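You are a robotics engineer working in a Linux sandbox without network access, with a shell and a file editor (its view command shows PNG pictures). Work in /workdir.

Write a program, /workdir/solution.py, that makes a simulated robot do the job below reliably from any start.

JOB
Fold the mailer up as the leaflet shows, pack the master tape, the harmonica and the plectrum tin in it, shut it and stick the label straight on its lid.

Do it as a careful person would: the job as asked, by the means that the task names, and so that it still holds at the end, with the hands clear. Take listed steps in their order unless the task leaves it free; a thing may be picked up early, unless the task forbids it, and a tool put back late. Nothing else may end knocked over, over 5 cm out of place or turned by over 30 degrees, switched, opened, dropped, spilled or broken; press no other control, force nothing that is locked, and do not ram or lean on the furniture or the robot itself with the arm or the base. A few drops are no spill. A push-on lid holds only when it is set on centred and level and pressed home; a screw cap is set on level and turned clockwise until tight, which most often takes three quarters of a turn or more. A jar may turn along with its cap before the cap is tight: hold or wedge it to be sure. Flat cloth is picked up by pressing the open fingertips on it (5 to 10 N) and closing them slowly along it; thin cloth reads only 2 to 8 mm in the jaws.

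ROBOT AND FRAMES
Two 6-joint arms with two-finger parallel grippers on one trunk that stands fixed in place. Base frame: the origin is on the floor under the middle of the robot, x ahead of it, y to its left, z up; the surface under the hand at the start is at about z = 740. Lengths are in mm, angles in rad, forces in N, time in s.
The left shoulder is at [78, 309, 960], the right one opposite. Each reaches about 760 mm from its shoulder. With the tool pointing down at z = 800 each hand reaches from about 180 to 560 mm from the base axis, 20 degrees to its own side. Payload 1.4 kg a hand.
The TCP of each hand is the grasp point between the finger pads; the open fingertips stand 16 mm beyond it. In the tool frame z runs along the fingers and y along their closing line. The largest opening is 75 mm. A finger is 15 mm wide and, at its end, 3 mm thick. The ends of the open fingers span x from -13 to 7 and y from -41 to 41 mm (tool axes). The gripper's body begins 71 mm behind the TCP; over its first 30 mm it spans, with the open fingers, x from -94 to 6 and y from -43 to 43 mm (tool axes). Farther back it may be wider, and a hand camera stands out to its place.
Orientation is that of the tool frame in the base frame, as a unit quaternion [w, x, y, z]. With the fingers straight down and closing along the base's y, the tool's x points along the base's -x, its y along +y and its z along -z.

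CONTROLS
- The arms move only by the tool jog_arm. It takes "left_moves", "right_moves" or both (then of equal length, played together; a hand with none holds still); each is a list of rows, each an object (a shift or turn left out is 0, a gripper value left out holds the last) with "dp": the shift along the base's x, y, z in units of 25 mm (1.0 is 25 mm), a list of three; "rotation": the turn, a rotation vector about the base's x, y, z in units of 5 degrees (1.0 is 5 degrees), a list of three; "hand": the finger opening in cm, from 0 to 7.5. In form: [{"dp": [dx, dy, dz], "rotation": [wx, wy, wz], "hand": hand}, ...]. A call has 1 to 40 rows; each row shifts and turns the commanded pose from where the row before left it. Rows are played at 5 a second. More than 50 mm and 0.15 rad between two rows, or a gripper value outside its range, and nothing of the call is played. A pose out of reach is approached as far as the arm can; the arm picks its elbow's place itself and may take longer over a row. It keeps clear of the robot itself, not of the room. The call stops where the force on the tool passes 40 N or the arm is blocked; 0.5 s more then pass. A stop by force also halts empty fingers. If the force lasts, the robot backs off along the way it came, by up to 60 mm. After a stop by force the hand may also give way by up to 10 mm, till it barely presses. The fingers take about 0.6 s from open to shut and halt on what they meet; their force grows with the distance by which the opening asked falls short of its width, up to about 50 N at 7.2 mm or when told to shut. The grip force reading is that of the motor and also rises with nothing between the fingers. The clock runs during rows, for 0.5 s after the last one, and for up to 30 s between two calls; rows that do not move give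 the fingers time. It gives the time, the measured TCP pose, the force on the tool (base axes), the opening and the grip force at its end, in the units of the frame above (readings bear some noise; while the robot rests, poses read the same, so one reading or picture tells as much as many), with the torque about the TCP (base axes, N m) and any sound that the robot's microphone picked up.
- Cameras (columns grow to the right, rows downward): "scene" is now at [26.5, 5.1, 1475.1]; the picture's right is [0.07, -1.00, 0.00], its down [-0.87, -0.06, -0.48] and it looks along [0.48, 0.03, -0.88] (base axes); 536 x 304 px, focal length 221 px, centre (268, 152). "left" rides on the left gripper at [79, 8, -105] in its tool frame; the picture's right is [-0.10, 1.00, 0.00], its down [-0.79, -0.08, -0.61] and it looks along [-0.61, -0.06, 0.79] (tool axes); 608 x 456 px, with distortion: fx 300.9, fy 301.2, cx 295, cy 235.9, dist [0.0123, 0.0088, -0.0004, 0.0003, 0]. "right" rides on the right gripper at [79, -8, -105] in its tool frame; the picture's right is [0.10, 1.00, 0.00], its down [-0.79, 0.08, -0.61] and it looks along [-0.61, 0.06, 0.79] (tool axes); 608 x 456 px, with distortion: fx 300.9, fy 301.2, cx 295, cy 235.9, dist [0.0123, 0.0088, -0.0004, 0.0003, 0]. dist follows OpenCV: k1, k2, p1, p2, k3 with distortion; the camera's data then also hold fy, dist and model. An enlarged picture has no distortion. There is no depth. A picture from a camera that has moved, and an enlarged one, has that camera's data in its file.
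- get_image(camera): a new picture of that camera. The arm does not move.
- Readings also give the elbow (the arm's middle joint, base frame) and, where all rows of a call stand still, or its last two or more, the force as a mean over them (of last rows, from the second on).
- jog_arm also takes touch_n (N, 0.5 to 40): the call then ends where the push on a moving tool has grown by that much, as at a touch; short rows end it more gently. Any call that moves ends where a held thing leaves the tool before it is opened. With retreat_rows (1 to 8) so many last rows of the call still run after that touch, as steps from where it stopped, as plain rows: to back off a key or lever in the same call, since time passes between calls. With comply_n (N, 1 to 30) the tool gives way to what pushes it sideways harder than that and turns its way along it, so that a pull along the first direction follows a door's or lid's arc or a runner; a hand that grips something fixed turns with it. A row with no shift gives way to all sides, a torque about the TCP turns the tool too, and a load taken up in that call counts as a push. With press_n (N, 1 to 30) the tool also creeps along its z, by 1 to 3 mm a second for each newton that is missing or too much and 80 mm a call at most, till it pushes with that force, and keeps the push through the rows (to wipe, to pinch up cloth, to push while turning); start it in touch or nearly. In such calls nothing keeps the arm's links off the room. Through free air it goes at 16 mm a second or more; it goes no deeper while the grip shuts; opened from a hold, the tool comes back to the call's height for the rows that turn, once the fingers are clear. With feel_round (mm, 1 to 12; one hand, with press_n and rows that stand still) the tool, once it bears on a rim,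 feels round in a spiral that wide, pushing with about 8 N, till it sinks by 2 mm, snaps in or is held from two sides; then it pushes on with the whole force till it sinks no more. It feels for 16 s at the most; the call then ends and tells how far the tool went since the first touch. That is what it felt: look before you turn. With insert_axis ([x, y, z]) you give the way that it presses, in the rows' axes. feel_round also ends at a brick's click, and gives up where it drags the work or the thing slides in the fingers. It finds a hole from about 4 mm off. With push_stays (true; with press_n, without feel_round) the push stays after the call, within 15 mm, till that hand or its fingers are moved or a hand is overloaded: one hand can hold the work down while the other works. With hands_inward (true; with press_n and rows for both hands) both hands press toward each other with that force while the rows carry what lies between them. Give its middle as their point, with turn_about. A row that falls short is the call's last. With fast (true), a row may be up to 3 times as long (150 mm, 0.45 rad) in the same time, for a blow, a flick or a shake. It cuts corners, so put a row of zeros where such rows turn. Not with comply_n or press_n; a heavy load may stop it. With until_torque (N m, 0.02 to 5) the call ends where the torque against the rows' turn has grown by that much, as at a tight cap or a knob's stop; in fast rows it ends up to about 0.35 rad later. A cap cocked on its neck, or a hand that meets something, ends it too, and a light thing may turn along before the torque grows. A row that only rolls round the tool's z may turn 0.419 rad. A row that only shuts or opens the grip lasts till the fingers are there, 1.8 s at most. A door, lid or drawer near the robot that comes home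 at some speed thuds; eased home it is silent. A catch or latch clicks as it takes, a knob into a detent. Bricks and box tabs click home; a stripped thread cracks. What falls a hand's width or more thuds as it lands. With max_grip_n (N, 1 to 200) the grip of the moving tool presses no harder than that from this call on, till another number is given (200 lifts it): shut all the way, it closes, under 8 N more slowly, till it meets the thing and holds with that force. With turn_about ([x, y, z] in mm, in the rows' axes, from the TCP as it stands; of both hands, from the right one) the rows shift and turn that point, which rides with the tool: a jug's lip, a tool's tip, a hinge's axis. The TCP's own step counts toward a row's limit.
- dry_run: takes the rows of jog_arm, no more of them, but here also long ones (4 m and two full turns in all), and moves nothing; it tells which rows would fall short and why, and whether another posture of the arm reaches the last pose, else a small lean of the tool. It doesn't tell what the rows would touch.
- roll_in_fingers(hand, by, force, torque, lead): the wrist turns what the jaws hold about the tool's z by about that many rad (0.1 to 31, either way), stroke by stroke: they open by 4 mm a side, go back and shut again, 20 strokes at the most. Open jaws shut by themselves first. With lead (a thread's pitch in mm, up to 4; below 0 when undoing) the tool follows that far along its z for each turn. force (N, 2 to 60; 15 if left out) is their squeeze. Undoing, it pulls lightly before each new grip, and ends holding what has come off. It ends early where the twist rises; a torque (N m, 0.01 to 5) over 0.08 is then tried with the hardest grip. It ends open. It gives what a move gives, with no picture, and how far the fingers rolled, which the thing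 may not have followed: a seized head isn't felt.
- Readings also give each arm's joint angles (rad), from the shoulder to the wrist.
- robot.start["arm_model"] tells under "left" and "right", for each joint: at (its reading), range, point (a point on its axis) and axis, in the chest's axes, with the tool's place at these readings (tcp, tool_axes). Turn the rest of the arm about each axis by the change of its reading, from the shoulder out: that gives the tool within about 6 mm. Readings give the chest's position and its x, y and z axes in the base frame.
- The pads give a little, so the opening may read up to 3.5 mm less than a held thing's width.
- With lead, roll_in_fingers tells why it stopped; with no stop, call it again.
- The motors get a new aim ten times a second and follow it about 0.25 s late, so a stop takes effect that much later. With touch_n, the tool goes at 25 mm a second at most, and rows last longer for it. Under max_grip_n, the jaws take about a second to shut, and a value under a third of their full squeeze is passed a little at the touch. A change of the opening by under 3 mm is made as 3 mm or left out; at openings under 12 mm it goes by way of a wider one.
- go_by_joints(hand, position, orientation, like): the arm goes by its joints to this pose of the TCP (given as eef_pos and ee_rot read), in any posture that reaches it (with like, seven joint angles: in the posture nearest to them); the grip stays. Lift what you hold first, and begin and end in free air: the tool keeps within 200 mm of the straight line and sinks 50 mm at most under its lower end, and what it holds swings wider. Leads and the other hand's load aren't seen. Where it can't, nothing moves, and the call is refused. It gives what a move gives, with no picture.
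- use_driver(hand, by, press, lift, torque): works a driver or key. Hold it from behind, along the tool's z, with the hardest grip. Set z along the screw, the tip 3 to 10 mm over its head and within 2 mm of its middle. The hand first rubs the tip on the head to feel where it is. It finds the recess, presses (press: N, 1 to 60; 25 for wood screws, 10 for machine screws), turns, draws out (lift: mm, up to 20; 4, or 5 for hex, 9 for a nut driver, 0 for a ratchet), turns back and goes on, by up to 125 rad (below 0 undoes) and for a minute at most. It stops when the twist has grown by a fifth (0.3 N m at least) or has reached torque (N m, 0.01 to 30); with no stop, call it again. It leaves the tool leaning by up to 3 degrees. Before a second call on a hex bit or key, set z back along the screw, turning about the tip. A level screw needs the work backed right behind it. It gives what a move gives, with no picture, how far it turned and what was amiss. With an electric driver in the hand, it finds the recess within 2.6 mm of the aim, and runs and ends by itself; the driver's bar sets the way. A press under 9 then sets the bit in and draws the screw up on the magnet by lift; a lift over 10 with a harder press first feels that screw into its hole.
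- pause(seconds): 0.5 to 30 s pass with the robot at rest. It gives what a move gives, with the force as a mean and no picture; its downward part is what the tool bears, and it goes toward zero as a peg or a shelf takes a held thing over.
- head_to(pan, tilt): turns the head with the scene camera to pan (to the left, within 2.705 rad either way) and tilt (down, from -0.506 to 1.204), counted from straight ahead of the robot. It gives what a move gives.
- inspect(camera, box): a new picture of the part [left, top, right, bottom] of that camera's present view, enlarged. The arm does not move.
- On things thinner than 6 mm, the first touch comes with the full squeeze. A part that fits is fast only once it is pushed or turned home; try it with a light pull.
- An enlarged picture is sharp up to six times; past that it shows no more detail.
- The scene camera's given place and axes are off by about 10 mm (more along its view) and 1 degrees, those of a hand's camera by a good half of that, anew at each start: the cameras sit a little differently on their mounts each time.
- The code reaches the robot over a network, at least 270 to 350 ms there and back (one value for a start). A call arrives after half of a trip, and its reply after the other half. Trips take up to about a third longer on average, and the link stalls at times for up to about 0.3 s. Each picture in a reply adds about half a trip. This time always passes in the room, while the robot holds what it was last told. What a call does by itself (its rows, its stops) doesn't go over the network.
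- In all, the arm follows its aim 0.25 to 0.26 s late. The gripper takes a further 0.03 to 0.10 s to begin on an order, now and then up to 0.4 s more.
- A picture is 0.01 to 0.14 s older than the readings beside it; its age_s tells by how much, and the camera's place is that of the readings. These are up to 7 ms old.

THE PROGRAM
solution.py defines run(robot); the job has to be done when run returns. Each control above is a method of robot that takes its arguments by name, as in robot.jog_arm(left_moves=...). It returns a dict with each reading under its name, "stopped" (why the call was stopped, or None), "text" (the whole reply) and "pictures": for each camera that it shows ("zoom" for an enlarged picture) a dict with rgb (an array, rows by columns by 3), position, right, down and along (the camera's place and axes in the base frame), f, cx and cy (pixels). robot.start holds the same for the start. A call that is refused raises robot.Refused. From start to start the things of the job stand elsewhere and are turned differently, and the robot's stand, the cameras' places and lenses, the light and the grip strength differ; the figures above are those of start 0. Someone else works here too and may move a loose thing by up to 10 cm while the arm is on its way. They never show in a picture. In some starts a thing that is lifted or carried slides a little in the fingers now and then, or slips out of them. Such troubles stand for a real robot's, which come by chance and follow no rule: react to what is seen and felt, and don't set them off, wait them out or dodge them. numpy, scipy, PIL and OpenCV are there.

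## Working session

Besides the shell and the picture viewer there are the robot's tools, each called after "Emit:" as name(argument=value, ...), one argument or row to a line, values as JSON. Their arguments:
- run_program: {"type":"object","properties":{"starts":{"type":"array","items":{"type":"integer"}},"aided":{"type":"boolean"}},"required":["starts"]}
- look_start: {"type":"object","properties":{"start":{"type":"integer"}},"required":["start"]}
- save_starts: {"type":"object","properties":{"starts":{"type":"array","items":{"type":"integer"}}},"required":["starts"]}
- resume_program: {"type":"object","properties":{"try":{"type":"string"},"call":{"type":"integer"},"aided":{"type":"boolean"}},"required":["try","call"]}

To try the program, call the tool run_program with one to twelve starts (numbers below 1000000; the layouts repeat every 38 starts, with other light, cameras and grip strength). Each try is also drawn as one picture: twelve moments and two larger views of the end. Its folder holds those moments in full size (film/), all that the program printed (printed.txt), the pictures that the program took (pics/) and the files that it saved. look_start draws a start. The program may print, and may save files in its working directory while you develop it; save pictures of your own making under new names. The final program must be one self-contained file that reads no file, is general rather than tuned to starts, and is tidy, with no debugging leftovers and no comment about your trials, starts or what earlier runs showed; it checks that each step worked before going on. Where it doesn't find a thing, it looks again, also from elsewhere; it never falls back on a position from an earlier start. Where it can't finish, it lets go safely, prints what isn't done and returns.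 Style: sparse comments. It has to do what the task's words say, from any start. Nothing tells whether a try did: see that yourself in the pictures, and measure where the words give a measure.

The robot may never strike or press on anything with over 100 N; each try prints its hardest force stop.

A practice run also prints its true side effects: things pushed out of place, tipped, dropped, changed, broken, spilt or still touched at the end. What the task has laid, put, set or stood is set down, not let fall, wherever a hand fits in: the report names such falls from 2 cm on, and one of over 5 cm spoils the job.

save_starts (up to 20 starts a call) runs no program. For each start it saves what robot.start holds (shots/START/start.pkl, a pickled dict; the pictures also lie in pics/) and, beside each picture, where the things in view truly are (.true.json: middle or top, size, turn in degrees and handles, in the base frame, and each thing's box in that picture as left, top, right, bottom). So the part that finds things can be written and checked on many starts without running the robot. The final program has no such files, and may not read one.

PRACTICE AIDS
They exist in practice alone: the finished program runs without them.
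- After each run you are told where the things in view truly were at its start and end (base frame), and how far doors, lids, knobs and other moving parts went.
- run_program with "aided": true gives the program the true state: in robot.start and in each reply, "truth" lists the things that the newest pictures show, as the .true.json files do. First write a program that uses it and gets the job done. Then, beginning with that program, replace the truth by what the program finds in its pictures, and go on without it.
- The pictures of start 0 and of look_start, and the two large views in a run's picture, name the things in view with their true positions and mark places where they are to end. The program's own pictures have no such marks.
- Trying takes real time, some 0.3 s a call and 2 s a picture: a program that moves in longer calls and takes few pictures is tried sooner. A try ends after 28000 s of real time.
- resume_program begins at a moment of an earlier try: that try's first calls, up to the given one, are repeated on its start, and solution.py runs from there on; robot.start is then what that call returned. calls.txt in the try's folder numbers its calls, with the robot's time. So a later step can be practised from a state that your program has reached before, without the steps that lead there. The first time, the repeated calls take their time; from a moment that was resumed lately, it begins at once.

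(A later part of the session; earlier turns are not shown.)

```bash
cd /workdir; cat rig.py
```

```text
from arm import *
from scipy.optimize import least_squares
from scipy.spatial import cKDTree

DOWN = np.array([0, 0, -1.])
UP = -DOWN
BODY = np.array([155, 865.])
LEVER = np.array([450, 450, 380, 250, 200, 100.])


class Failed(Exception):
    pass


def log(*a):
    pass


class Rig:
    """Motion and pictures, in a frame in which the table top is level at z = TABLE."""

    def __init__(self, robot):
        self.robot, self.reply = robot, robot.start
        self.left, self.right = self.arms = [Arm(h, robot.start) for h in HANDS]
        self.head = View(robot.start['pictures']['scene'])
        self.head_fix = np.eye(4)
        self.mounts = {a.hand: inv(read_pose(robot.start, a.hand)) @ View(robot.start['pictures'][a.hand]).T for a in self.arms}

    def call(self, name, **arguments):
        return getattr(self.robot, name)(**arguments)

    def move(self, goals, speed=30, spin=7, grip=None, push=None, rest=0, **options):
        """Lead the arms through lists of true poses, openings and fingertip forces; speed and spin are mm and degrees a row."""
        grip, push = grip or {}, push or {}
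        goals = {a: [g] if isinstance(g, np.ndarray) else list(g) for a, g in goals.items()}
        for a in (*grip, *push):
            goals.setdefault(a, [a.aim])
        forces = {a: np.reshape(push.get(a, a.push), (-1, 3)).astype(float) for a in goals}
        paths, pushes, marks = {a: [] for a in goals}, {a: [] for a in goals}, [0]
        for i in range(max(map(len, goals.values()))):
            legs = {a: (g[min(i, len(g) - 1)], forces[a][min(i, len(forces[a]) - 1)]) for a, g in goals.items()}
            n = int(np.ceil(max(max(*np.array(gap(a.aim, T)) / (speed, spin), np.linalg.norm(F - a.push) / 4, .5)
                                for a, (T, F) in legs.items()) - 1e-6))
            for a, (T, F) in legs.items():
                paths[a] += [between(a.aim, T, (k + 1) / n) for k in range(n)]
                pushes[a] += [a.push + (F - a.push) * (k + 1) / n for k in range(n)]
                a.aim, a.push = T, F
            marks.append(marks[-1] + n)
        openings = {a: np.interp(range(marks[-1] + 1), marks, [a.grip, *g]) if np.ndim(g) else [g] for a, g in grip.items()}
        for a in grip:
            a.grip = openings[a][-1]
        return self.play({a: a.rows(paths[a], pushes[a]) for a in goals}, openings, max(rest, any(map(np.ndim, grip.values()))), **options)

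    def play(self, plans, openings, rest=0, **options):
        rows, firsts = {a: [] for a in plans}, [0]
        for step in zip(*plans.values()):
            n = int(max(max(np.array(gap(a.command, T)) / (49, 8.5)) for a, T in zip(plans, step))) + 1
            firsts.append(firsts[-1] + n)
            for a, T in zip(plans, step):
                row = {'dp': ((T[:3, 3] - a.command[:3, 3]) / 25 / n).tolist(),
                       'rotation': (np.degrees(rotvec(T[:3, :3] @ a.command[:3, :3].T)) / 5 / n).tolist()}
                rows[a] += [row] * n
                a.command = T
        for a in rows:
            rows[a] += [{}] * rest
            for i, width in zip(firsts, openings.get(a, ())):
                rows[a][i] = dict(rows[a][i], hand=float(np.clip(width, 0, 75)) / 10)
        for i in range(0, len(rows[a]), 40):
            self.reply = self.call('jog_arm', **{a.hand + '_moves': r[i:i + 40] for a, r in rows.items()}, **options)
            short = [a for a in plans if a.hand + ' hand out of reach' in self.reply['text']]
            if self.reply['stopped'] or short:
                break
        for a in self.arms:
            lost = a in short or self.reply['stopped']
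            if lost:
                a.command, a.lost = read_pose(self.reply, a.hand), a.lost or a in short
            a.read(self.reply)
            if lost:
                a.aim, a.way, a.push = a.at, np.zeros(6), np.zeros(3)
        if self.reply['stopped'] or short:
            raise Failed(self.reply['stopped'] or 'a hand could not get to its aim')

    def resync(self, a):
        """In free air: give the arm an absolute aim, so that its commanded pose is known again."""
        T = read_pose(self.reply, a.hand)
        x, y, z, w = Rot.from_matrix(T[:3, :3]).as_quat()
        self.reply = self.call('go_by_joints', hand=a.hand, position=T[:3, 3].tolist(), orientation=[w, x, y, z],
                               like=list(self.reply[a.hand + '_joint angles']))
        a.command, a.lost = T, False
        a.read(self.reply)

    def swing(self, goals, **options):
        """Go straight in joint space."""
        paths = {}
        for a, T in goals.items():
            q0, q1 = ik(a.hand, a.aim)[0], ik(a.hand, T)[0]
            paths[a] = [chain(a.hand, q0 + (q1 - q0) * t)[2] for t in np.linspace(0, 1, 5)[1:]]
        return self.move(paths, **{'speed': 45, 'spin': 8, **options})

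    def travel(self, a, goal, obstacles, opening=None, **options):
        """Go through free air, round the obstacles and the other arm."""
        other = self.arms[a is self.left]
        tree = cKDTree(np.vstack([obstacles, arm_points(other.hand, ik(other.hand, other.aim)[0], other.opening)]))
        width = max(a.opening, opening or 0)
        stops = [ik(a.hand, T)[0] for T in (a.aim, goal)]

        def room(q):
            p = arm_points(a.hand, q, width)
            return min(tree.query(p, distance_upper_bound=40)[0].min(), p[:, 2].min() - TABLE, (p[:, ::2] - BODY).max(1).min())

        def span(p, q):
            return np.linalg.norm((p - q) * LEVER)
        ends = [(q, room(q)) for q in stops]

        @lru_cache(None)
        def clear(i, j):
            way = np.linspace(stops[i], stops[j], int(span(stops[i], stops[j]) / 20) + 2)[1:-1]
            return all(room(q) > min(35, *(r - 4 + span(q, end) / 8 for end, r in ends)) for q in way)
        route, dice = (0, 1), np.random.default_rng(0)
        while not all(clear(*sorted(leg)) for leg in zip(route, route[1:])):
            if len(stops) > 150:
                raise Failed('the %s arm found no free way' % a.hand)
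            for _ in range(60):
                q = stops[0] + (stops[1] - stops[0]) * dice.random() + dice.normal(size=6) * dice.uniform(20, 130) / LEVER.clip(250)
                if min((q - Q_LOW).min(), (Q_HIGH - q).min(), q[2] - .4) > .12 and room(q) > 38:
                    stops.append(q)
            routes = sorted(((0, i, j, 1) for i in range(len(stops)) for j in range(len(stops))),
                            key=lambda r: sum(span(stops[i], stops[j]) for i, j in zip(r, r[1:])))
            route = next((r for r in routes if all(clear(*sorted(leg)) for leg in zip(r, r[1:]))), route)
        way = [q for i, j in zip(route, route[1:]) if i != j for q in np.linspace(stops[i], stops[j], int(span(stops[i], stops[j]) / 80) + 2)[1:]]
        log('travel', a.hand, route, len(stops), round(sum(span(stops[i], stops[j]) for i, j in zip(route, route[1:]))), [round(min(r, 99)) for _, r in ends])
        return self.move({a: [chain(a.hand, q)[2] for q in way]}, grip=None if opening is None else {a: opening}, **{'speed': 42, 'spin': 8, **options})

    def settle(self, *arms, within=1., tries=3):
        """Work off what the joints' friction has left of the way to the aim."""
        for _ in range(tries):
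            plans = {}
            for a in arms:
                if np.linalg.norm(apply(a.at, TIP) - apply(a.aim, TIP)) > within:
                    short = a.joints_for(a.aim, a.slack)[0] - a.q
                    stuck = np.abs(short) < np.radians(.06)
                    drive = np.where(a.lag * short > 0, np.maximum(np.abs(a.lag), .8 * FRICTION), .8 * FRICTION)
                    a.way = np.where(stuck, a.way, np.sign(short))
                    plans[a] = [chain(a.hand, a.q + np.where(stuck, .7 * a.lag, short + np.sign(short) * drive))[2]]
            if not plans:
                break
            self.play(plans, {}, rest=1)

    def look(self, camera, box=None):
        if box is None:
            reply = self.call('get_image', camera=camera)
        else:
            reply = self.call('inspect', camera=camera, box=[float(b) for b in box])
        view = View(next(iter(reply['pictures'].values())))
        if camera == 'scene':
            view.T = view.T @ self.head_fix
        else:
            a = self.arms[HANDS.index(camera)]
            view.T = self.camera(a)
        hidden = np.zeros(view.size[::-1], np.uint8)
        for a in self.arms:
            parts = [apply(a.at, p) for p in hand_parts(a.opening)]
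            for p in parts[:-3] if a.hand == camera else parts + a.links():
                if apply(inv(view.T), p)[:, 2].min() > 5:
                    cv2.fillConvexPoly(hidden, cv2.convexHull(view.project(p).clip(-5e3, 5e3).astype(np.int32)), 1)
        view.hidden = cv2.dilate(hidden, np.ones((9, 9), np.uint8))
        return view

    def camera(self, a, model=None):
        m = a.model if model is None else model
        return a.true_pose(a.q, a.slack, m) @ nudge(m[12:18]) @ self.mounts[a.hand]

    def zoom(self, points, margin=10):
        """An enlarged picture from the head that holds these points."""
        uv = self.head.project(np.array(points), self.head.T @ self.head_fix)
        lo, hi = uv.min(0) - margin, uv.max(0) + margin
        return self.look('scene', [*np.maximum(lo, 0), *np.minimum(hi, self.head.size)])


def level(x, y, yaw, z=TABLE):
    return pose((x, y, z), rz(np.radians(yaw)))


def yaw_of(T):
    return np.degrees(np.arctan2(T[1, 0], T[0, 0]))


def wrap(angle, period=360):
    return (angle + period / 2) % period - period / 2


def park_pose(a):
    return pose((250, 440 * a.side, 1000), tool_axes(DOWN, (-1, 0, 0)))


def find_blank(view):
    """Coarse pose of the flat blank, and the share of it that shows teal."""
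    step = 5
    X, Y = np.meshgrid(np.arange(-100, 1100, step), np.arange(-750, 750, step))
    uv = view.project(np.stack([X, Y, 0 * X + TABLE], -1))
    teal = view.sample(view.teal.astype('f4'), uv) * view.inside(uv)
    known = view.inside(uv) & (view.sample(view.hidden, uv, 0) == 0)
    score = np.where(known, 2 * teal - 1, 0).astype('f4')
    best = (-1e9,)
    for yaw in range(0, 360, 4):
        shape = np.zeros((131, 131), np.uint8)
        for _, _, _, outline in PANELS.values():
            p = np.array(outline) @ rz(np.radians(yaw))[:2, :2].T / step + 65
            cv2.fillPoly(shape, [np.round(p * 8).astype(np.int32)], 1, shift=3)
        _, value, _, (i, j) = cv2.minMaxLoc(cv2.matchTemplate(score, shape.astype('f4'), cv2.TM_CCORR))
        best = max(best, (value / shape.sum(), X[0, i + 65], Y[j + 65, 0], yaw))
    return level(*best[1:]), best[0]


def outline_points(box, angles, names=None):
    return np.vstack([apply(box @ P, [(x, y, 0) for x, y in PANELS[n][3]])
                      for n, P in panel_poses(angles).items() if not names or n in names])


def calibrate_head(rig, box):
    """Fit the head camera and the flat blank to each other."""
    points = outline_points(box, {})
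    uv = rig.head.project(points)
    lo, hi = np.maximum(uv.min(0) - 8, 0), np.minimum(uv.max(0) + 8, rig.head.size)
    mid = (lo[1] + hi[1]) / 2
    views = [rig.look('scene', (lo[0], top, hi[0], bottom)) for top, bottom in ((lo[1], mid), (mid, hi[1]))]
    x, _, good, total = fit(views, lambda x: (box @ level(*x[:3], 0), {}, [v.T @ nudge(x[3:]) for v in views]),
                            [30, 30, 10, 6, 6, 10, .7, .7, .7], (30, 20, 12, 8, 5, 3, 3))
    log('head', x, good, total)
    if good < .6 * total or good < 150:
        return None
    rig.head_fix = rig.head_fix @ nudge(x[3:])
    return box @ level(*x[:3], 0)


def viewing_pose(target, distance, R):
    return pose(np.array(target) - R @ (np.array([79, 0, -105]) + distance * np.array([-.61, 0, .79])), R)


def sight_blank(rig, a, box):
    view = rig.look(a.hand)
    A = view.T @ inv(rig.mounts[a.hand])
    wide = len(a.sightings) < 2
    x, C, good, total = fit([view], lambda x: (box, {}, [A @ nudge(x) @ rig.mounts[a.hand]]), [12] * 3 + [4] * 3,
                            (40, 30, 20, 10, 6, 4, 3, 3) if wide else (24, 14, 8, 4, 3, 3))
    log('sight', a.hand, x, good, total)
    if good > .6 * total and good > 90:
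        a.sightings.append((a.q, a.slack, A @ nudge(x), np.linalg.cholesky(C + np.diag([.3] * 3 + [.07] * 3) ** 2)))
        refit_arm(rig, a)


def sight_fingers(rig, a):
    """Find the open fingertips in the hand's own picture: that ties the camera to them."""
    view = rig.look(a.hand, (165, 160, 425, 290))
    points, ways = [], []
    for s in (-1, 1):
        edge = np.array([(6, 5.7, -6), (6, 2.5, 14.5), (6, 1.8, 16), (6, 0, 16), (-4, 0, 16), (-24, 0, -4)])
        edge = (edge + (0, a.opening / 2, 0)) * (1, s, 1)
        for i, n in ((0, 8), (2, 3), (3, 4), (4, 8)):
            points += [edge[i] + (edge[i + 1] - edge[i]) * t for t in np.linspace(.2, .8, n)]
            ways += [unit(edge[i + 1] - edge[i]) * s] * n
    points, ways = np.array(points), np.array(ways)
    light = np.log(view.smooth.sum(-1) + 20)
    x = a.model[12:18].copy()

    def pixels(x, p=points):
        return view.project(p, nudge(x) @ rig.mounts[a.hand])
    for reach in (30, 16, 8, 4):
        uv = pixels(x)
        d = pixels(x, points + ways) - uv
        n = d[:, ::-1] * (-1, 1) / np.linalg.norm(d, axis=1, keepdims=True)
        steps = np.arange(-reach - 2, reach + 2.1, .5)
        profile = view.sample(light, uv[:, None] + steps[:, None] * n[:, None])
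        rise = np.minimum(profile[:, 6:-2] - profile[:, 2:-6], 1) * (profile[:, :-8] < np.median(profile[:, 0]) + .3)
        seen, keep = uv + steps[4:-4][rise.argmax(1), None] * n, rise.max(1) > .12
        x = least_squares(lambda x: np.r_[np.sum((pixels(x) - seen) * n, 1)[keep] / 2, (x - a.model[12:18]) / ([4] * 3 + [.3] * 3)],
                          x, loss='cauchy', f_scale=reach / 6).x
    keep &= np.abs(np.sum((pixels(x) - seen) * n, 1)) < 2.5
    log('fingers', a.hand, x - a.model[12:18], keep.sum(), len(keep))
    if keep.mean() > .7:
        a.fingers = (view.f, view.c, points[keep], seen[keep], n[keep])
        refit_arm(rig, a)


def refit_arm(rig, a):
    def errors(y):
        m = MODEL_MEAN + y * MODEL_SIGMA
        out = [y]
        if a.fingers:
            f, c, points, seen, n = a.fingers
            p = apply(inv(nudge(m[12:18]) @ rig.mounts[a.hand]), points)
            out.append(np.sum((p[:, :2] / p[:, 2:] * f + c - seen) * n, 1) / 4)
        for q, way, seen, L in a.sightings:
            E = inv(seen) @ a.true_pose(q, way, m) @ nudge(m[12:18])
            out.append(np.linalg.solve(L, np.r_[E[:3, 3], np.degrees(rotvec(E[:3, :3]))]))
        return np.concatenate(out)
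    before = a.at
    result = least_squares(errors, (a.model - MODEL_MEAN) / MODEL_SIGMA, loss='soft_l1', f_scale=2.5, max_nfev=6)
    a.model = MODEL_MEAN + result.x * MODEL_SIGMA
    a.aim = a.at @ inv(before) @ a.aim
    return result.cost


def calibrate_arm(rig, a, box):
    """Look at the flat blank from many postures and fit the arm's errors."""
    centre = apply(box, (0, 30, 0))
    heading = np.degrees(np.arctan2(centre[1] - 300 * a.side, centre[0] - 60))
    for lean, tilt, roll, distance in ((0, 0, 0, 300), (10, 30, -50, 240), (-35, 20, -80, 230), (-40, -30, 10, 200),
                                       (0, -35, 70, 230), (-25, 10, 95, 220), (5, 40, 30, 230), (-5, -10, -30, 190),
                                       (-45, 35, 40, 210), (-20, -35, -70, 230)):
        for shrink in (1, .8, .6, .4):
            R = rot(UP, heading) @ rot((0, 1, 0), lean * shrink) @ rot((1, 0, 0), tilt * shrink) @ rot(UP, roll * shrink)
            T = viewing_pose(centre, distance, R @ tool_axes(DOWN, (-1, 0, 0)))
            T[2, 3] += max(0, TABLE + 110 - min(apply(T, p)[:, 2].min() for p in hand_parts(0)))
            if ik(a.hand, T)[1] > .1 and (T[:3, :3] @ (-.61, 0, .79))[2] < -.55:
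                rig.swing({a: T}, grip={a: 0}, rest=1)
                sight_blank(rig, a, box)
                break
    if len(a.sightings) < 5:
        raise Failed('the %s hand could not see the blank well enough' % a.hand)
```

```bash
cd /workdir; cat kin.py model.py
```

```text
import numpy as np
from scipy.spatial.transform import Rotation as Rot

SIDE = {'left': 1, 'right': -1}
Q_LOW = np.array([-2.583, -1.536, 0.035, -1.536, 0.035, -2.059])
Q_HIGH = np.array([3.019, 2.059, 3.054, 1.536, 3.107, 2.059])


def unit(v):
    v = np.asarray(v, float)
    return v / np.linalg.norm(v)


def rot(axis, deg):
    return Rot.from_rotvec(unit(axis) * np.radians(deg)).as_matrix()


def rx(a):
    c, s = np.cos(a), np.sin(a)
    return np.array([[1, 0, 0], [0, c, -s], [0, s, c]])


def ry(a):
    c, s = np.cos(a), np.sin(a)
    return np.array([[c, 0, s], [0, 1, 0], [-s, 0, c]])


def rz(a):
    c, s = np.cos(a), np.sin(a)
    return np.array([[c, -s, 0], [s, c, 0], [0, 0, 1]])


def pose(p, R=None):
    T = np.eye(4)
    T[:3, 3] = p
    if R is not None:
        T[:3, :3] = R
    return T


def apply(T, p):
    return np.asarray(p, float) @ T[:3, :3].T + T[:3, 3]


def inv(T):
    return pose(-T[:3, :3].T @ T[:3, 3], T[:3, :3].T)


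def rotvec(R):
    return Rot.from_matrix(R).as_rotvec()


def turn(v):
    return Rot.from_rotvec(v).as_matrix()


def tool_axes(z, x):
    z = unit(z)
    x = unit(np.asarray(x, float) - z * np.dot(x, z))
    return np.column_stack([x, np.cross(z, x), z])


def chain(hand, q):
    """Joint points, joint axes and the tool pose for six joint angles."""
    s = SIDE[hand]
    steps = [((60, 300 * s, 960), rz, -s * q[0], (0, 0, -s)),
             ((20, 0, 0), ry, q[1], (0, 1, 0)),
             ((0, 0, 264), ry, q[2] - np.pi / 2, (0, 1, 0)),
             ((245, 0, 60), ry, q[3] - np.pi / 2, (0, 1, 0)),
             ((0, 0, -74), rx, s * (q[4] - np.pi / 2), (s, 0, 0)),
             ((0, 0, -35.3), rz, s * q[5], (0, 0, s))]
    p, R, points, axes = np.zeros(3), np.eye(3), [], []
    for shift, f, angle, axis in steps:
        p = p + R @ shift
        R = R @ f(angle)
        points.append(p)
        axes.append(R @ axis)
    return np.array(points), np.array(axes), pose(p + R @ (-44, 0, -131), R @ np.diag([-1., 1, -1]))


def ik(hand, T):
    """Joint angles for a tool pose and the margin (rad) to the nearest limit."""
    s = SIDE[hand]
    w = apply(T, (-44, 0, -166.3)) - (60, 300 * s, 960)
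    heading = np.arctan2(w[1], w[0])
    M = rz(-heading) @ T[:3, :3] @ np.diag([-1., 1, -1])
    pitch, yaw, roll = np.arctan2(M[0, 2], M[2, 2]), -np.arcsin(np.clip(M[1, 2], -1, 1)), np.arctan2(M[1, 0], M[1, 1])
    a, b = np.hypot(w[0], w[1]) - 20 + 74 * np.sin(pitch), w[2] + 74 * np.cos(pitch)
    fore, d = np.hypot(245, 60), np.hypot(a, b)
    c = (d * d - 264 ** 2 - fore ** 2) / (2 * 264 * fore)
    bend = np.arccos(np.clip(c, -1, 1))
    q1 = np.arctan2(a, b) - np.arctan2(fore * np.sin(bend), 264 + fore * np.cos(bend))
    q2 = bend + np.arctan2(60, 245)
    q = np.array([-s * heading, q1, q2, pitch + np.pi - q1 - q2, np.pi / 2 + s * yaw, s * roll])
    return q, min((q - Q_LOW).min(), (Q_HIGH - q).min(), bend if c < 1 else 1 - c)
import cv2
from scipy.ndimage import map_coordinates
from kin import *


def mirrored(points, sx=1, sy=1):
    return [(x * sx, y * sy) for x, y in points]


def both_sides(half):
    return half + mirrored(half[::-1], -1)


def both_ends(half):
    return half + mirrored(half[::-1], 1, -1)


def make_panels():
    """name: (parent, point on the crease, axis of the crease, outline); x to the right, y toward the lid."""
    panels = {
        'floor': (None, None, None, both_sides([(83.3, -56.5), (83.3, 56.5)])),
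        'front': ('floor', (0, -56.5), (-1, 0), both_sides([(80, -56.5), (80, -127.4), (11, -127.4), (9.5, -122), (5.5, -118)])),
        'back': ('floor', (0, 56.5), (1, 0), both_sides([(80, 56.5), (80, 127.2)])),
        'lid': ('back', (0, 127.2), (1, 0), both_sides([(72.3, 127.2), (72.3, 237.2)])),
        'tuck': ('lid', (0, 237.2), (1, 0), both_sides([(67, 237.2), (67, 278), (64.5, 288), (59, 295), (52, 299.5), (43, 301.3)]))}
    ear = [(80, 59.2), (127.5, 59.2), (131.7, 63.5), (131.7, 109.5), (106.5, 123.5), (80, 125.4)]
    wing = [(72.3, 129.5), (83, 130.5), (93, 134.5), (105, 143), (118, 157), (133.2, 175.5), (133.2, 208), (72.3, 229.5)]
    for s, n in ((-1, 'L'), (1, 'R')):
        for name, parent, x, outline in (
                ('outer', 'floor', 83.3, both_ends([(83.3, 56.5), (91, 57.9), (154.3, 57.9)])),
                ('top', 'outer' + n, 154.3, both_ends([(154.3, 53.7), (161.1, 53.6)])),
                ('inner', 'top' + n, 161.1, both_ends([(161.1, 53.6), (228.7, 50.8)])),
                ('fear', 'front', 80, mirrored(ear, 1, -1)), ('bear', 'back', 80, ear), ('wing', 'lid', 72.3, wing)):
            panels[name + n] = (parent, (s * x, 0), (0, -s), mirrored(outline, s))
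    return panels


PANELS = make_panels()
CARD = 1.0


def panel_poses(angles):
    out = {'floor': pose((0, 0, CARD))}
    for name, (parent, point, axis, _) in PANELS.items():
        if parent:
            a = np.radians(angles.get(name, 0))
            R = rx(a * axis[0]) if axis[0] else ry(a * axis[1])
            p = np.array([*point, 0.])
            out[name] = out[parent] @ pose(p - R @ p, R)
    return out


def make_samples(step=4):
    out = {}
    for name, (_, _, _, outline) in PANELS.items():
        a = np.array(outline, float)
        b = np.roll(a, -1, 0)
        way = np.sign(np.sum(a[:, 0] * b[:, 1] - a[:, 1] * b[:, 0]))
        rows = []
        for p, q in zip(a, b):
            n = int(np.linalg.norm(q - p) / step)
            d = unit(q - p)
            rows += [(*(p + (q - p) * (i + .5) / n), 0, *d * way, 0) for i in range(n)]
        out[name] = np.array(rows)
    return out


def make_cloud(outline, step=10):
    outline = np.array(outline, 'f4')
    lo, hi = outline.min(0), outline.max(0)
    xs, ys = (np.linspace(a, b, int((b - a) / step) + 2) for a, b in zip(lo, hi))
    return np.array([(x, y, 0) for x in xs for y in ys if cv2.pointPolygonTest(outline, (float(x), float(y)), True) > -3])


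SAMPLES = make_samples()
CLOUDS = {name: make_cloud(panel[3]) for name, panel in PANELS.items()}


class View:
    def __init__(self, pic):
        self.rgb = pic['rgb']
        self.T = pose(pic['position'], np.column_stack([pic['right'], pic['down'], pic['along']]))
        self.T[:3, :3] = Rot.from_matrix(self.T[:3, :3]).as_matrix()
        self.f = np.array([pic['f'], pic.get('fy', pic['f'])])
        self.c = np.array([pic['cx'], pic['cy']]) - .5
        self.k = pic.get('dist', [0, 0, 0, 0, 0])
        self.size = self.rgb.shape[1::-1]
        smooth = cv2.GaussianBlur(self.rgb.astype('f4'), (0, 0), .8)
        r, g, b = np.moveaxis(smooth, -1, 0)
        self.smooth = smooth
        self.chroma = (g + b) / 2 - r
        self.teal = (self.chroma > .09 * (r + g + b) + 2) & (g - r > .09 * (r + g + b) + 2) & (b - r > .4 * (g - r))

    def project(self, points, T=None):
        c = apply(inv(self.T if T is None else T), points)
        xy = c[..., :2] / np.maximum(c[..., 2:], 10)
        r2 = np.minimum(np.sum(xy ** 2, -1, keepdims=True), 4)
        k1, k2, p1, p2 = self.k[:4]
        skew = 2 * xy * (xy @ (p2, p1))[..., None] + r2 * (p2, p1)
        return (xy * (1 + k1 * r2 + k2 * r2 ** 2) + skew) * self.f + self.c

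    def rays(self, pixels):
        xy = (np.asarray(pixels, float) - self.c) / self.f
        r2 = np.sum(xy ** 2, -1, keepdims=True)
        xy = xy / (1 + self.k[0] * r2 + self.k[1] * r2 ** 2)
        return np.concatenate([xy, np.ones_like(r2)], -1) @ self.T[:3, :3].T

    def on_level(self, pixels, z):
        d = self.rays(pixels)
        return self.T[:3, 3] + d * ((z - self.T[2, 3]) / d[..., 2:])

    def sample(self, image, pixels, order=1):
        return map_coordinates(image, [pixels[..., 1], pixels[..., 0]], order=order, mode='nearest')

    def inside(self, pixels, margin=2):
        return np.all((pixels > margin) & (pixels < np.array(self.size) - 1 - margin), -1)


def silhouette(view, box, angles, T=None):
    mask = np.zeros(view.size[::-1], np.uint8)
    for name, P in panel_poses(angles).items():
        outline = np.array([(x, y, 0) for x, y in PANELS[name][3]])
        uv = view.project(apply(box @ P, outline), T)
        cv2.fillPoly(mask, [np.round(uv * 8).astype(np.int32)], 1, shift=3)
    return mask


def find_edges(view, box, angles, reach, T=None, names=None):
    """Points of the model's outline, and where the teal ends beside each of them in the picture."""
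    mask = silhouette(view, box, angles, T)
    found = {}
    steps = np.arange(-reach - 3, reach + 3.1, .5)
    for name, P in panel_poses(angles).items():
        if names and name not in names:
            continue
        s = SAMPLES[name]
        uv = view.project(apply(box @ P, s[:, :3]), T)
        d = view.project(apply(box @ P, s[:, :3] + s[:, 3:]), T) - uv
        n = d[:, ::-1] * (1, -1) / (np.linalg.norm(d, axis=1, keepdims=True) + 1e-9)
        a, b = (view.sample(mask, uv + k * n, 0).astype(int) for k in (2.5, -2.5))
        n = n * (b - a)[:, None]
        ok = (a != b) & view.inside(uv) & (view.sample(mask, uv + 6 * n, 0) == 0)
        if not ok.any():
            continue
        line = uv[ok, None] + steps[:, None] * n[ok, None]
        chroma, teal = view.sample(view.chroma, line), view.sample(view.teal.astype('f4'), line) > .5
        fall = (chroma[:, 4:-8] - chroma[:, 8:-4])
        good = teal[:, :-12] & ~teal[:, 12:] & view.inside(line[:, 12:]) & view.inside(line[:, :-12])
        if view.hidden is not None:
            good &= view.sample(view.hidden, line[:, 12:], 0) == 0
        i = np.argmax(fall * good / (1 + (steps[6:-6] / reach) ** 2), 1).clip(1, fall.shape[1] - 2)
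        j = np.arange(len(i))
        lo, mid, hi = fall[j, i - 1], fall[j, i], fall[j, i + 1]
        shift = steps[6:-6][i] + .25 * np.clip((lo - hi) / np.minimum(lo - 2 * mid + hi, -1e-3), -2, 2)
        keep = good[j, i] & (mid > 3)
        found[name] = (s[ok][keep, :3], n[ok][keep], (uv[ok] + shift[:, None] * n[ok])[keep], ok.sum())
    return found


def edge_errors(view, box, angles, edges, T=None):
    poses = panel_poses(angles)
    out = [np.sum((view.project(apply(box @ poses[name], p), T) - uv) * n, 1) for name, (p, n, uv, _) in edges.items()]
    return np.concatenate(out + [np.zeros(0)])


def fit(views, state, sigma, reaches=(16, 10, 6, 4, 3, 3), names=None):
    """Robust fit of parameters x; state(x) gives the box pose, its angles and the camera poses."""
    sigma = np.asarray(sigma, float)
    x = np.zeros(len(sigma))
    for reach in reaches:
        box, angles, cams = state(x * sigma)
        edges = [find_edges(v, box, angles, reach, T, names) for v, T in zip(views, cams)]

        def errors(y):
            box, angles, cams = state(y * sigma)
            return np.concatenate([edge_errors(v, box, angles, e, T) for v, e, T in zip(views, edges, cams)])
        for _ in range(3):
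            e = errors(x)
            J = np.column_stack([(errors(x + .01 * d) - e) * 100 for d in np.eye(len(x))])
            w = .1 / (1 + (e / (reach / 3)) ** 2) ** 2 * (3 / reach) ** 2
            H = J.T @ (J * w[:, None]) + np.eye(len(x))
            x = x - np.linalg.solve(H, J.T @ (w * e) + x)
    e = errors(x)
    total = sum(v[3] for d in edges for v in d.values())
    return x * sigma, np.linalg.inv(H) * np.outer(sigma, sigma), int(np.sum(np.abs(e) < 1.5)), total


def nudge(x):
    return pose(x[:3], turn(np.radians(x[3:6])))

View.hidden = None
```

```bash
cd /workdir; cat arm.py geo.py dev2.py start21.py solution.py
```

```text
from model import *
from functools import lru_cache

TABLE = 740.
HANDS = ('left', 'right')
FRICTION = np.radians([.38, 1.3, .9, .6, .65, .65])
STIFFNESS = np.array([80., 80., 80., 10., 10., 10.])
DELAY = np.array([.3, .3, .3, .75, .75, .75])
FINGER = [(16, -4, 2.5), (-8, -28, 6), (-35, -54, 19), (-49, -78, 27), (-51, -93, 28), (-66, -93, 28)]
TIP = np.array([1., 0, 16])
MODEL_MEAN = np.r_[np.zeros(18), 0, 0, .08, .3, .3, .1, -.15, -.08, -.03, 0, -.05, -.07]
MODEL_SIGMA = np.r_[[10] * 3, 1, 1, 1.5, 1.5, 1, 1, 3, 2, 2, [4] * 3, [.5] * 3, .02, .05, .08, .15, .15, .1, [.1] * 6]


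def block(x, y, z):
    return np.array([(a, b, c) for a in x for b in y for c in z], float)


BALL = np.vstack([np.eye(3), -np.eye(3), block(*[(-.58, .58)] * 3)])


def hand_parts(opening):
    """Convex pieces of the gripper and its camera, in the tool frame."""
    parts = []
    for s in (-1, 1):
        cuts = [block((x, 6), (s * opening / 2, s * (opening / 2 + t)), (z,)) for z, x, t in FINGER]
        parts += [np.vstack(pair) for pair in zip(cuts, cuts[1:])]
    return parts + [block((-94, 6), (-44, 44), (-66, -86)), block((-73, -15), (-29, 29), (-86, -140)),
                    block((-94, -70), (-16, 16), (-86, -104)), block((-20, 70), (-12, 12), (-113, -123)),
                    block((66, 98), (-22, 22), (-102, -134))]


def filled(part, step=20):
    """Points throughout a piece that is given by its eight corners."""
    p = part.reshape(2, 2, 2, 3)
    for axis in range(3):
        a, b = np.moveaxis(p, axis, 0)
        p = np.moveaxis(np.linspace(a, b, int(np.abs(b - a).max() / step) + 2), 0, axis)
    return p.reshape(-1, 3)


@lru_cache(None)
def hand_points(opening):
    return np.vstack([filled(p) for p in hand_parts(opening)])


def arm_points(hand, q, opening):
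    points, _, T = chain(hand, q)
    spine = [*points[1:5], apply(T, (-44, 0, -140))]
    links = [np.linspace(a, b, n)[:, None] + r * BALL for a, b, n, r in zip(spine, spine[1:], (8, 9, 3, 3), (45, 42, 38, 33))]
    return np.vstack([apply(T, hand_points(round(opening)))] + [p.reshape(-1, 3) for p in links])


def gravity_torque(points, axes, T):
    masses = ((1, (points[1] + points[2]) / 2, 1.4), (2, (points[2] + points[3]) / 2, 1.), (3, points[4], .45),
              (4, points[5], .4), (5, apply(T, (-30, 0, -100)), .8))
    out = np.zeros(6)
    for last, c, m in masses:
        d = c - points[:last + 1]
        out[:last + 1] += .00981 * m * (d[:, 0] * axes[:last + 1, 1] - d[:, 1] * axes[:last + 1, 0])
    return out


def between(A, B, t):
    return pose(A[:3, 3] + t * (B[:3, 3] - A[:3, 3]), turn(t * rotvec(B[:3, :3] @ A[:3, :3].T)) @ A[:3, :3])


def gap(A, B):
    return np.linalg.norm(A[:3, 3] - B[:3, 3]), np.degrees(np.linalg.norm(rotvec(A[:3, :3] @ B[:3, :3].T)))


def read_pose(reply, hand):
    w = reply[hand + '_ee_rot']
    return pose(reply[hand + '_eef_pos'], Rot.from_quat([*w[1:], w[0]]).as_matrix())


class Arm:
    """One arm: what its motors read, where that truly puts the hand, and what to command."""

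    def __init__(self, hand, reply):
        self.hand, self.side = hand, SIDE[hand]
        self.model = MODEL_MEAN.copy()
        self.command = read_pose(reply, hand)
        self.read(reply)
        self.grip = self.opening
        self.way = np.zeros(6)
        self.aim = self.at
        self.push = np.zeros(3)
        self.sightings, self.fingers, self.lost = [], None, False

    def read(self, reply):
        self.q = ik(self.hand, read_pose(reply, self.hand))[0]
        self.lag = ik(self.hand, self.command)[0] - self.q
        self.opening = reply[self.hand + '_opening']
        self.felt = np.array(reply.get(self.hand + '_mean force', reply[self.hand + '_wrist_force']))

    def true_pose(self, q, way, model=None):
        m = self.model if model is None else model
        off = m[6:12] + m[18:24] * gravity_torque(*chain(self.hand, q)) + m[24:] * way
        centre = pose((380, 0, 800))
        return centre @ nudge(m[:6]) @ inv(centre) @ chain(self.hand, q + np.radians(off))[2]

    @property
    def slack(self):
        return np.clip(np.degrees(self.lag) / .4, -1, 1)

    @property
    def at(self):
        return self.true_pose(self.q, self.slack)

    def joints_for(self, T, way=0):
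        N = T
        for _ in range(3):
            q, margin = ik(self.hand, N)
            N = N @ inv(self.true_pose(q, way)) @ T if margin > -.3 and np.allclose(chain(self.hand, q)[2], N, atol=1) else N
        return ik(self.hand, N)

    def margin(self, T):
        return self.joints_for(T)[1]

    def yielding(self, q, force):
        """How far each motor has to be driven past q for the fingertips to push with this force."""
        points, axes, T = chain(self.hand, q)
        return np.cross(axes, apply(T, TIP) - points) @ force / 1000 / STIFFNESS

    def rows(self, poses, pushes):
        """Commanded poses that lead the joints' friction and delay, so that the hand itself follows the given ones."""
        path, drive = [self.q], []
        for T, push in zip(poses, pushes):
            q = self.joints_for(T, self.way)[0]
            self.way = np.clip(self.way + (q - path[-1]) / np.radians(.12), -1, 1)
            path.append(q)
            drive.append(q + FRICTION * self.way + self.yielding(q, push))
        for i in range(len(drive) - 1):
            drive[i] += DELAY * (path[i + 2] - path[i]) / 2
        return [chain(self.hand, np.clip(u, Q_LOW + .004, Q_HIGH - .004))[2] for u in drive]

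    def links(self):
        points, _, _ = chain(self.hand, self.q)
        shift = self.at[:3, 3] - chain(self.hand, self.q)[2][:3, 3]
        return [np.vstack([points[i] + shift + r * BALL, points[i + 1] + shift + r * BALL])
                for i, r in ((1, 50), (2, 62), (3, 62), (4, 50))]
from rig import *

EDGE = np.array([-7, 2.8, 13.])


def axes(out, near, spin, side=1):
    """Fingers down, camera toward -y; then spun, leaned toward -y and leaned outward (degrees)."""
    out, near, spin = np.radians([out * side, near * side ** 0, spin * side])
    return ry(out) @ rx(near) @ rz(spin) @ tool_axes(DOWN, (0, -1, 0))


def flap_axes(lean, twist, spin, way):
    lean, twist, spin = np.radians([lean, twist * way, spin * way])
    return ry(lean) @ rx(twist) @ rz(spin) @ tool_axes(DOWN, (0, -way, 0))


def placed(frame, point, R, tip=TIP):
    R = frame[:3, :3] @ R
    return pose(apply(frame, point) - R @ tip, R)


def crease(box, x, y, outward):
    return box @ level(x, y, outward, 1.5)


def polar(angle, r, y=0., behind=0.):
    return ry(-np.radians(angle)) @ (r, y, -behind)
import pickle, os, time
import rig as R_
from rig import *
np.set_printoptions(precision=1, suppress=True, linewidth=200)
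def log(*a):
    with open('log.txt', 'a') as f: print(*[round(float(x),2) if isinstance(x,(float,np.floating)) else x for x in a], file=f)
R_.log=log
SHORT={'mailer front wall':'front','mailer back wall':'back','mailer lid':'lid','mailer tuck flap':'tuck'}
for s_,n_ in (('left','L'),('right','R')):
    for a_,b_ in (('outer wall','outer'),('wall top','top'),('inner wall','inner'),('front ear','fear'),('back ear','bear'),('lid wing','wing')): SHORT[f'mailer {s_} {a_}']=b_+n_
class DevRig(Rig):
    def __init__(self, robot):
        self.n=0; self.rec=[]; self.truth={t['name']:t for t in robot.start.get('truth',[])}; self.views=[]
        super().__init__(robot)
    def call(self,name,**k):
        r=super().call(name,**k); self.n+=1
        for t in r.get('truth',[]): self.truth[t['name']]=dict(t,n=self.n)
        if r.get('stopped'): log('STOPPED',self.n,r['stopped'])
        if name=='jog_arm':
            for l in r['text'].split('\n'):
                if not l.startswith(('stops so far','stopped in','truth','time','left_','right_','chest','head','left joints','right joints')): log('  TEXT',self.n,l[:200])
        return r
    def look(self,*a,**k):
        v=super().look(*a,**k)
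        self.views.append(dict(n=self.n,cam=a[0],T=v.T.copy(),f=v.f,c=v.c,k=v.k,rgb=v.rgb,hidden=v.hidden,truth=dict(self.truth),arms=[(x.at,x.opening,x.q) for x in self.arms]))
        return v
    def play(self,*a,**k):
        try: super().play(*a,**k)
        finally: self.note()
    def note(self):
        import check
        A=[check.arm_balls(x.hand,x.at,x.opening) for x in self.arms]; d=check.ball_gap(A[0][0],A[1][0]); mg=[np.degrees(min((x.q-Q_LOW).min(),(Q_HIGH-x.q).min())) for x in self.arms]
        if d<30 or min(mg)<4: log('  TIGHT',self.n,'hands',round(d),'joint margins',np.array(mg))
        self.rec.append(dict(n=self.n,t=self.reply['time'],arms=[dict(q=x.q,lag=x.lag,at=x.at,aim=x.aim,felt=x.felt,push=x.push,way=x.way,cmd=x.command) for x in self.arms],reply={a:b for a,b in self.reply.items() if a not in('pictures','truth')}))
    def show(self,a,tag=''):
        log(tag,self.n,a.hand[0],'tip',apply(a.at,TIP),'err',apply(a.at,TIP)-apply(a.aim,TIP),'lag',np.degrees(a.lag),'F',a.felt,'open',a.opening)
    def angles(self):
        return ' '.join(f"{SHORT[n]}={t['now']}" for n, t in sorted(self.truth.items()) if 'now' in t and n in SHORT and t.get('n',0)>=self.n-1 and abs(t['now'])>.15)
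    def dump(self):
        pickle.dump(self.rec,open('rec.pkl','wb')); pickle.dump(self.views,open('views.pkl','wb'))
    def checkpoint(self,tag,**extra):
        d={k:v for k,v in self.__dict__.items() if k not in('robot','rec','views')}
        pickle.dump((d,extra),open(f'cp_{tag}.pkl','wb')); log('CHECKPOINT',tag,'call',self.n,'t',self.reply['time'])
    @classmethod
    def restore(cls,robot,run,tag):
        import glob
        d,extra=pickle.load(open(sorted(glob.glob(f'/workdir/runs/{run}*/cp_{tag}.pkl'))[-1],'rb'))
        self=cls.__new__(cls); self.__dict__.update(d); self.robot=robot; self.rec=[]; self.views=[]
        if 'things' not in d: self.things=np.vstack([apply(level(482,326,-97),filled(block((-59,59),(-60,60),(0,75)),12)),apply(level(469,-356,80),filled(block((-70,70),(-150,150),(0,20)),15))])
        return self,extra
def load_view(d):
    v=View(dict(rgb=d['rgb'],position=d['T'][:3,3],right=d['T'][:3,0],down=d['T'][:3,1],along=d['T'][:3,2],f=d['f'][0],fy=d['f'][1],cx=d['c'][0]+.5,cy=d['c'][1]+.5,dist=d['k']))
    v.hidden=d['hidden']; return v

def tool_at(box,point,z,x,tip=TIP):
    R=box[:3,:3]@tool_axes(z,x)
    return pose(apply(box,point)-R@np.array(tip,float),R)
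from dev2 import *
def begin(robot):
    g,e=DevRig.restore(robot,'008','cal'); g2,_=DevRig.restore(robot,'009','cal')
    for a,b in zip(g.arms,g2.arms):
        a.model,a.fingers=b.model,b.fingers; a.aim=a.at; a.lost=False
    return g,e['box']
import sys
sys.path.insert(0,'/workdir')
from dev2 import *
import task
from task import *
task.log=log
def run(robot):
    g,e=DevRig.restore(robot,'037','side'); L,R=g.arms; m=e['m']; a=R
    try:
        F, way = side_frame(m, a), -a.side
        def at(z,y=16,tw=41): return placed(F,(-3.4,y*way,z),flap_axes(0,tw,0,way),(6,0,16))
        log(np.degrees(a.margin(at(5))))
        g.zoom(m.points(['floor','front','back']))
        g.move({a:at(22)},speed=8,rest=1); g.show(a); log(g.angles())
        g.move({},grip={a:0},rest=4); log(a.opening,g.angles())
        g.move({},grip={a:0},rest=3,max_grip_n=6); log(a.opening,g.angles())
        for z,f in ((14,6),(8,10),(5,15),(5,22),(5,27)):
            g.move({a:at(z)},push={a:DOWN*f},speed=5,rest=2); g.show(a); log(a.opening,g.angles())
        g.zoom(m.points(['floor','front','back']))
        g.move({},grip={a:0},rest=4,max_grip_n=200); log(a.opening,g.angles())
        g.move({},grip={a:25},rest=4); log(a.opening,g.angles())
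        g.move({a:at(22)},push={a:0*UP},speed=8,rest=1); log(g.angles())
        g.checkpoint('side',m=m)
    finally: g.dump()
```

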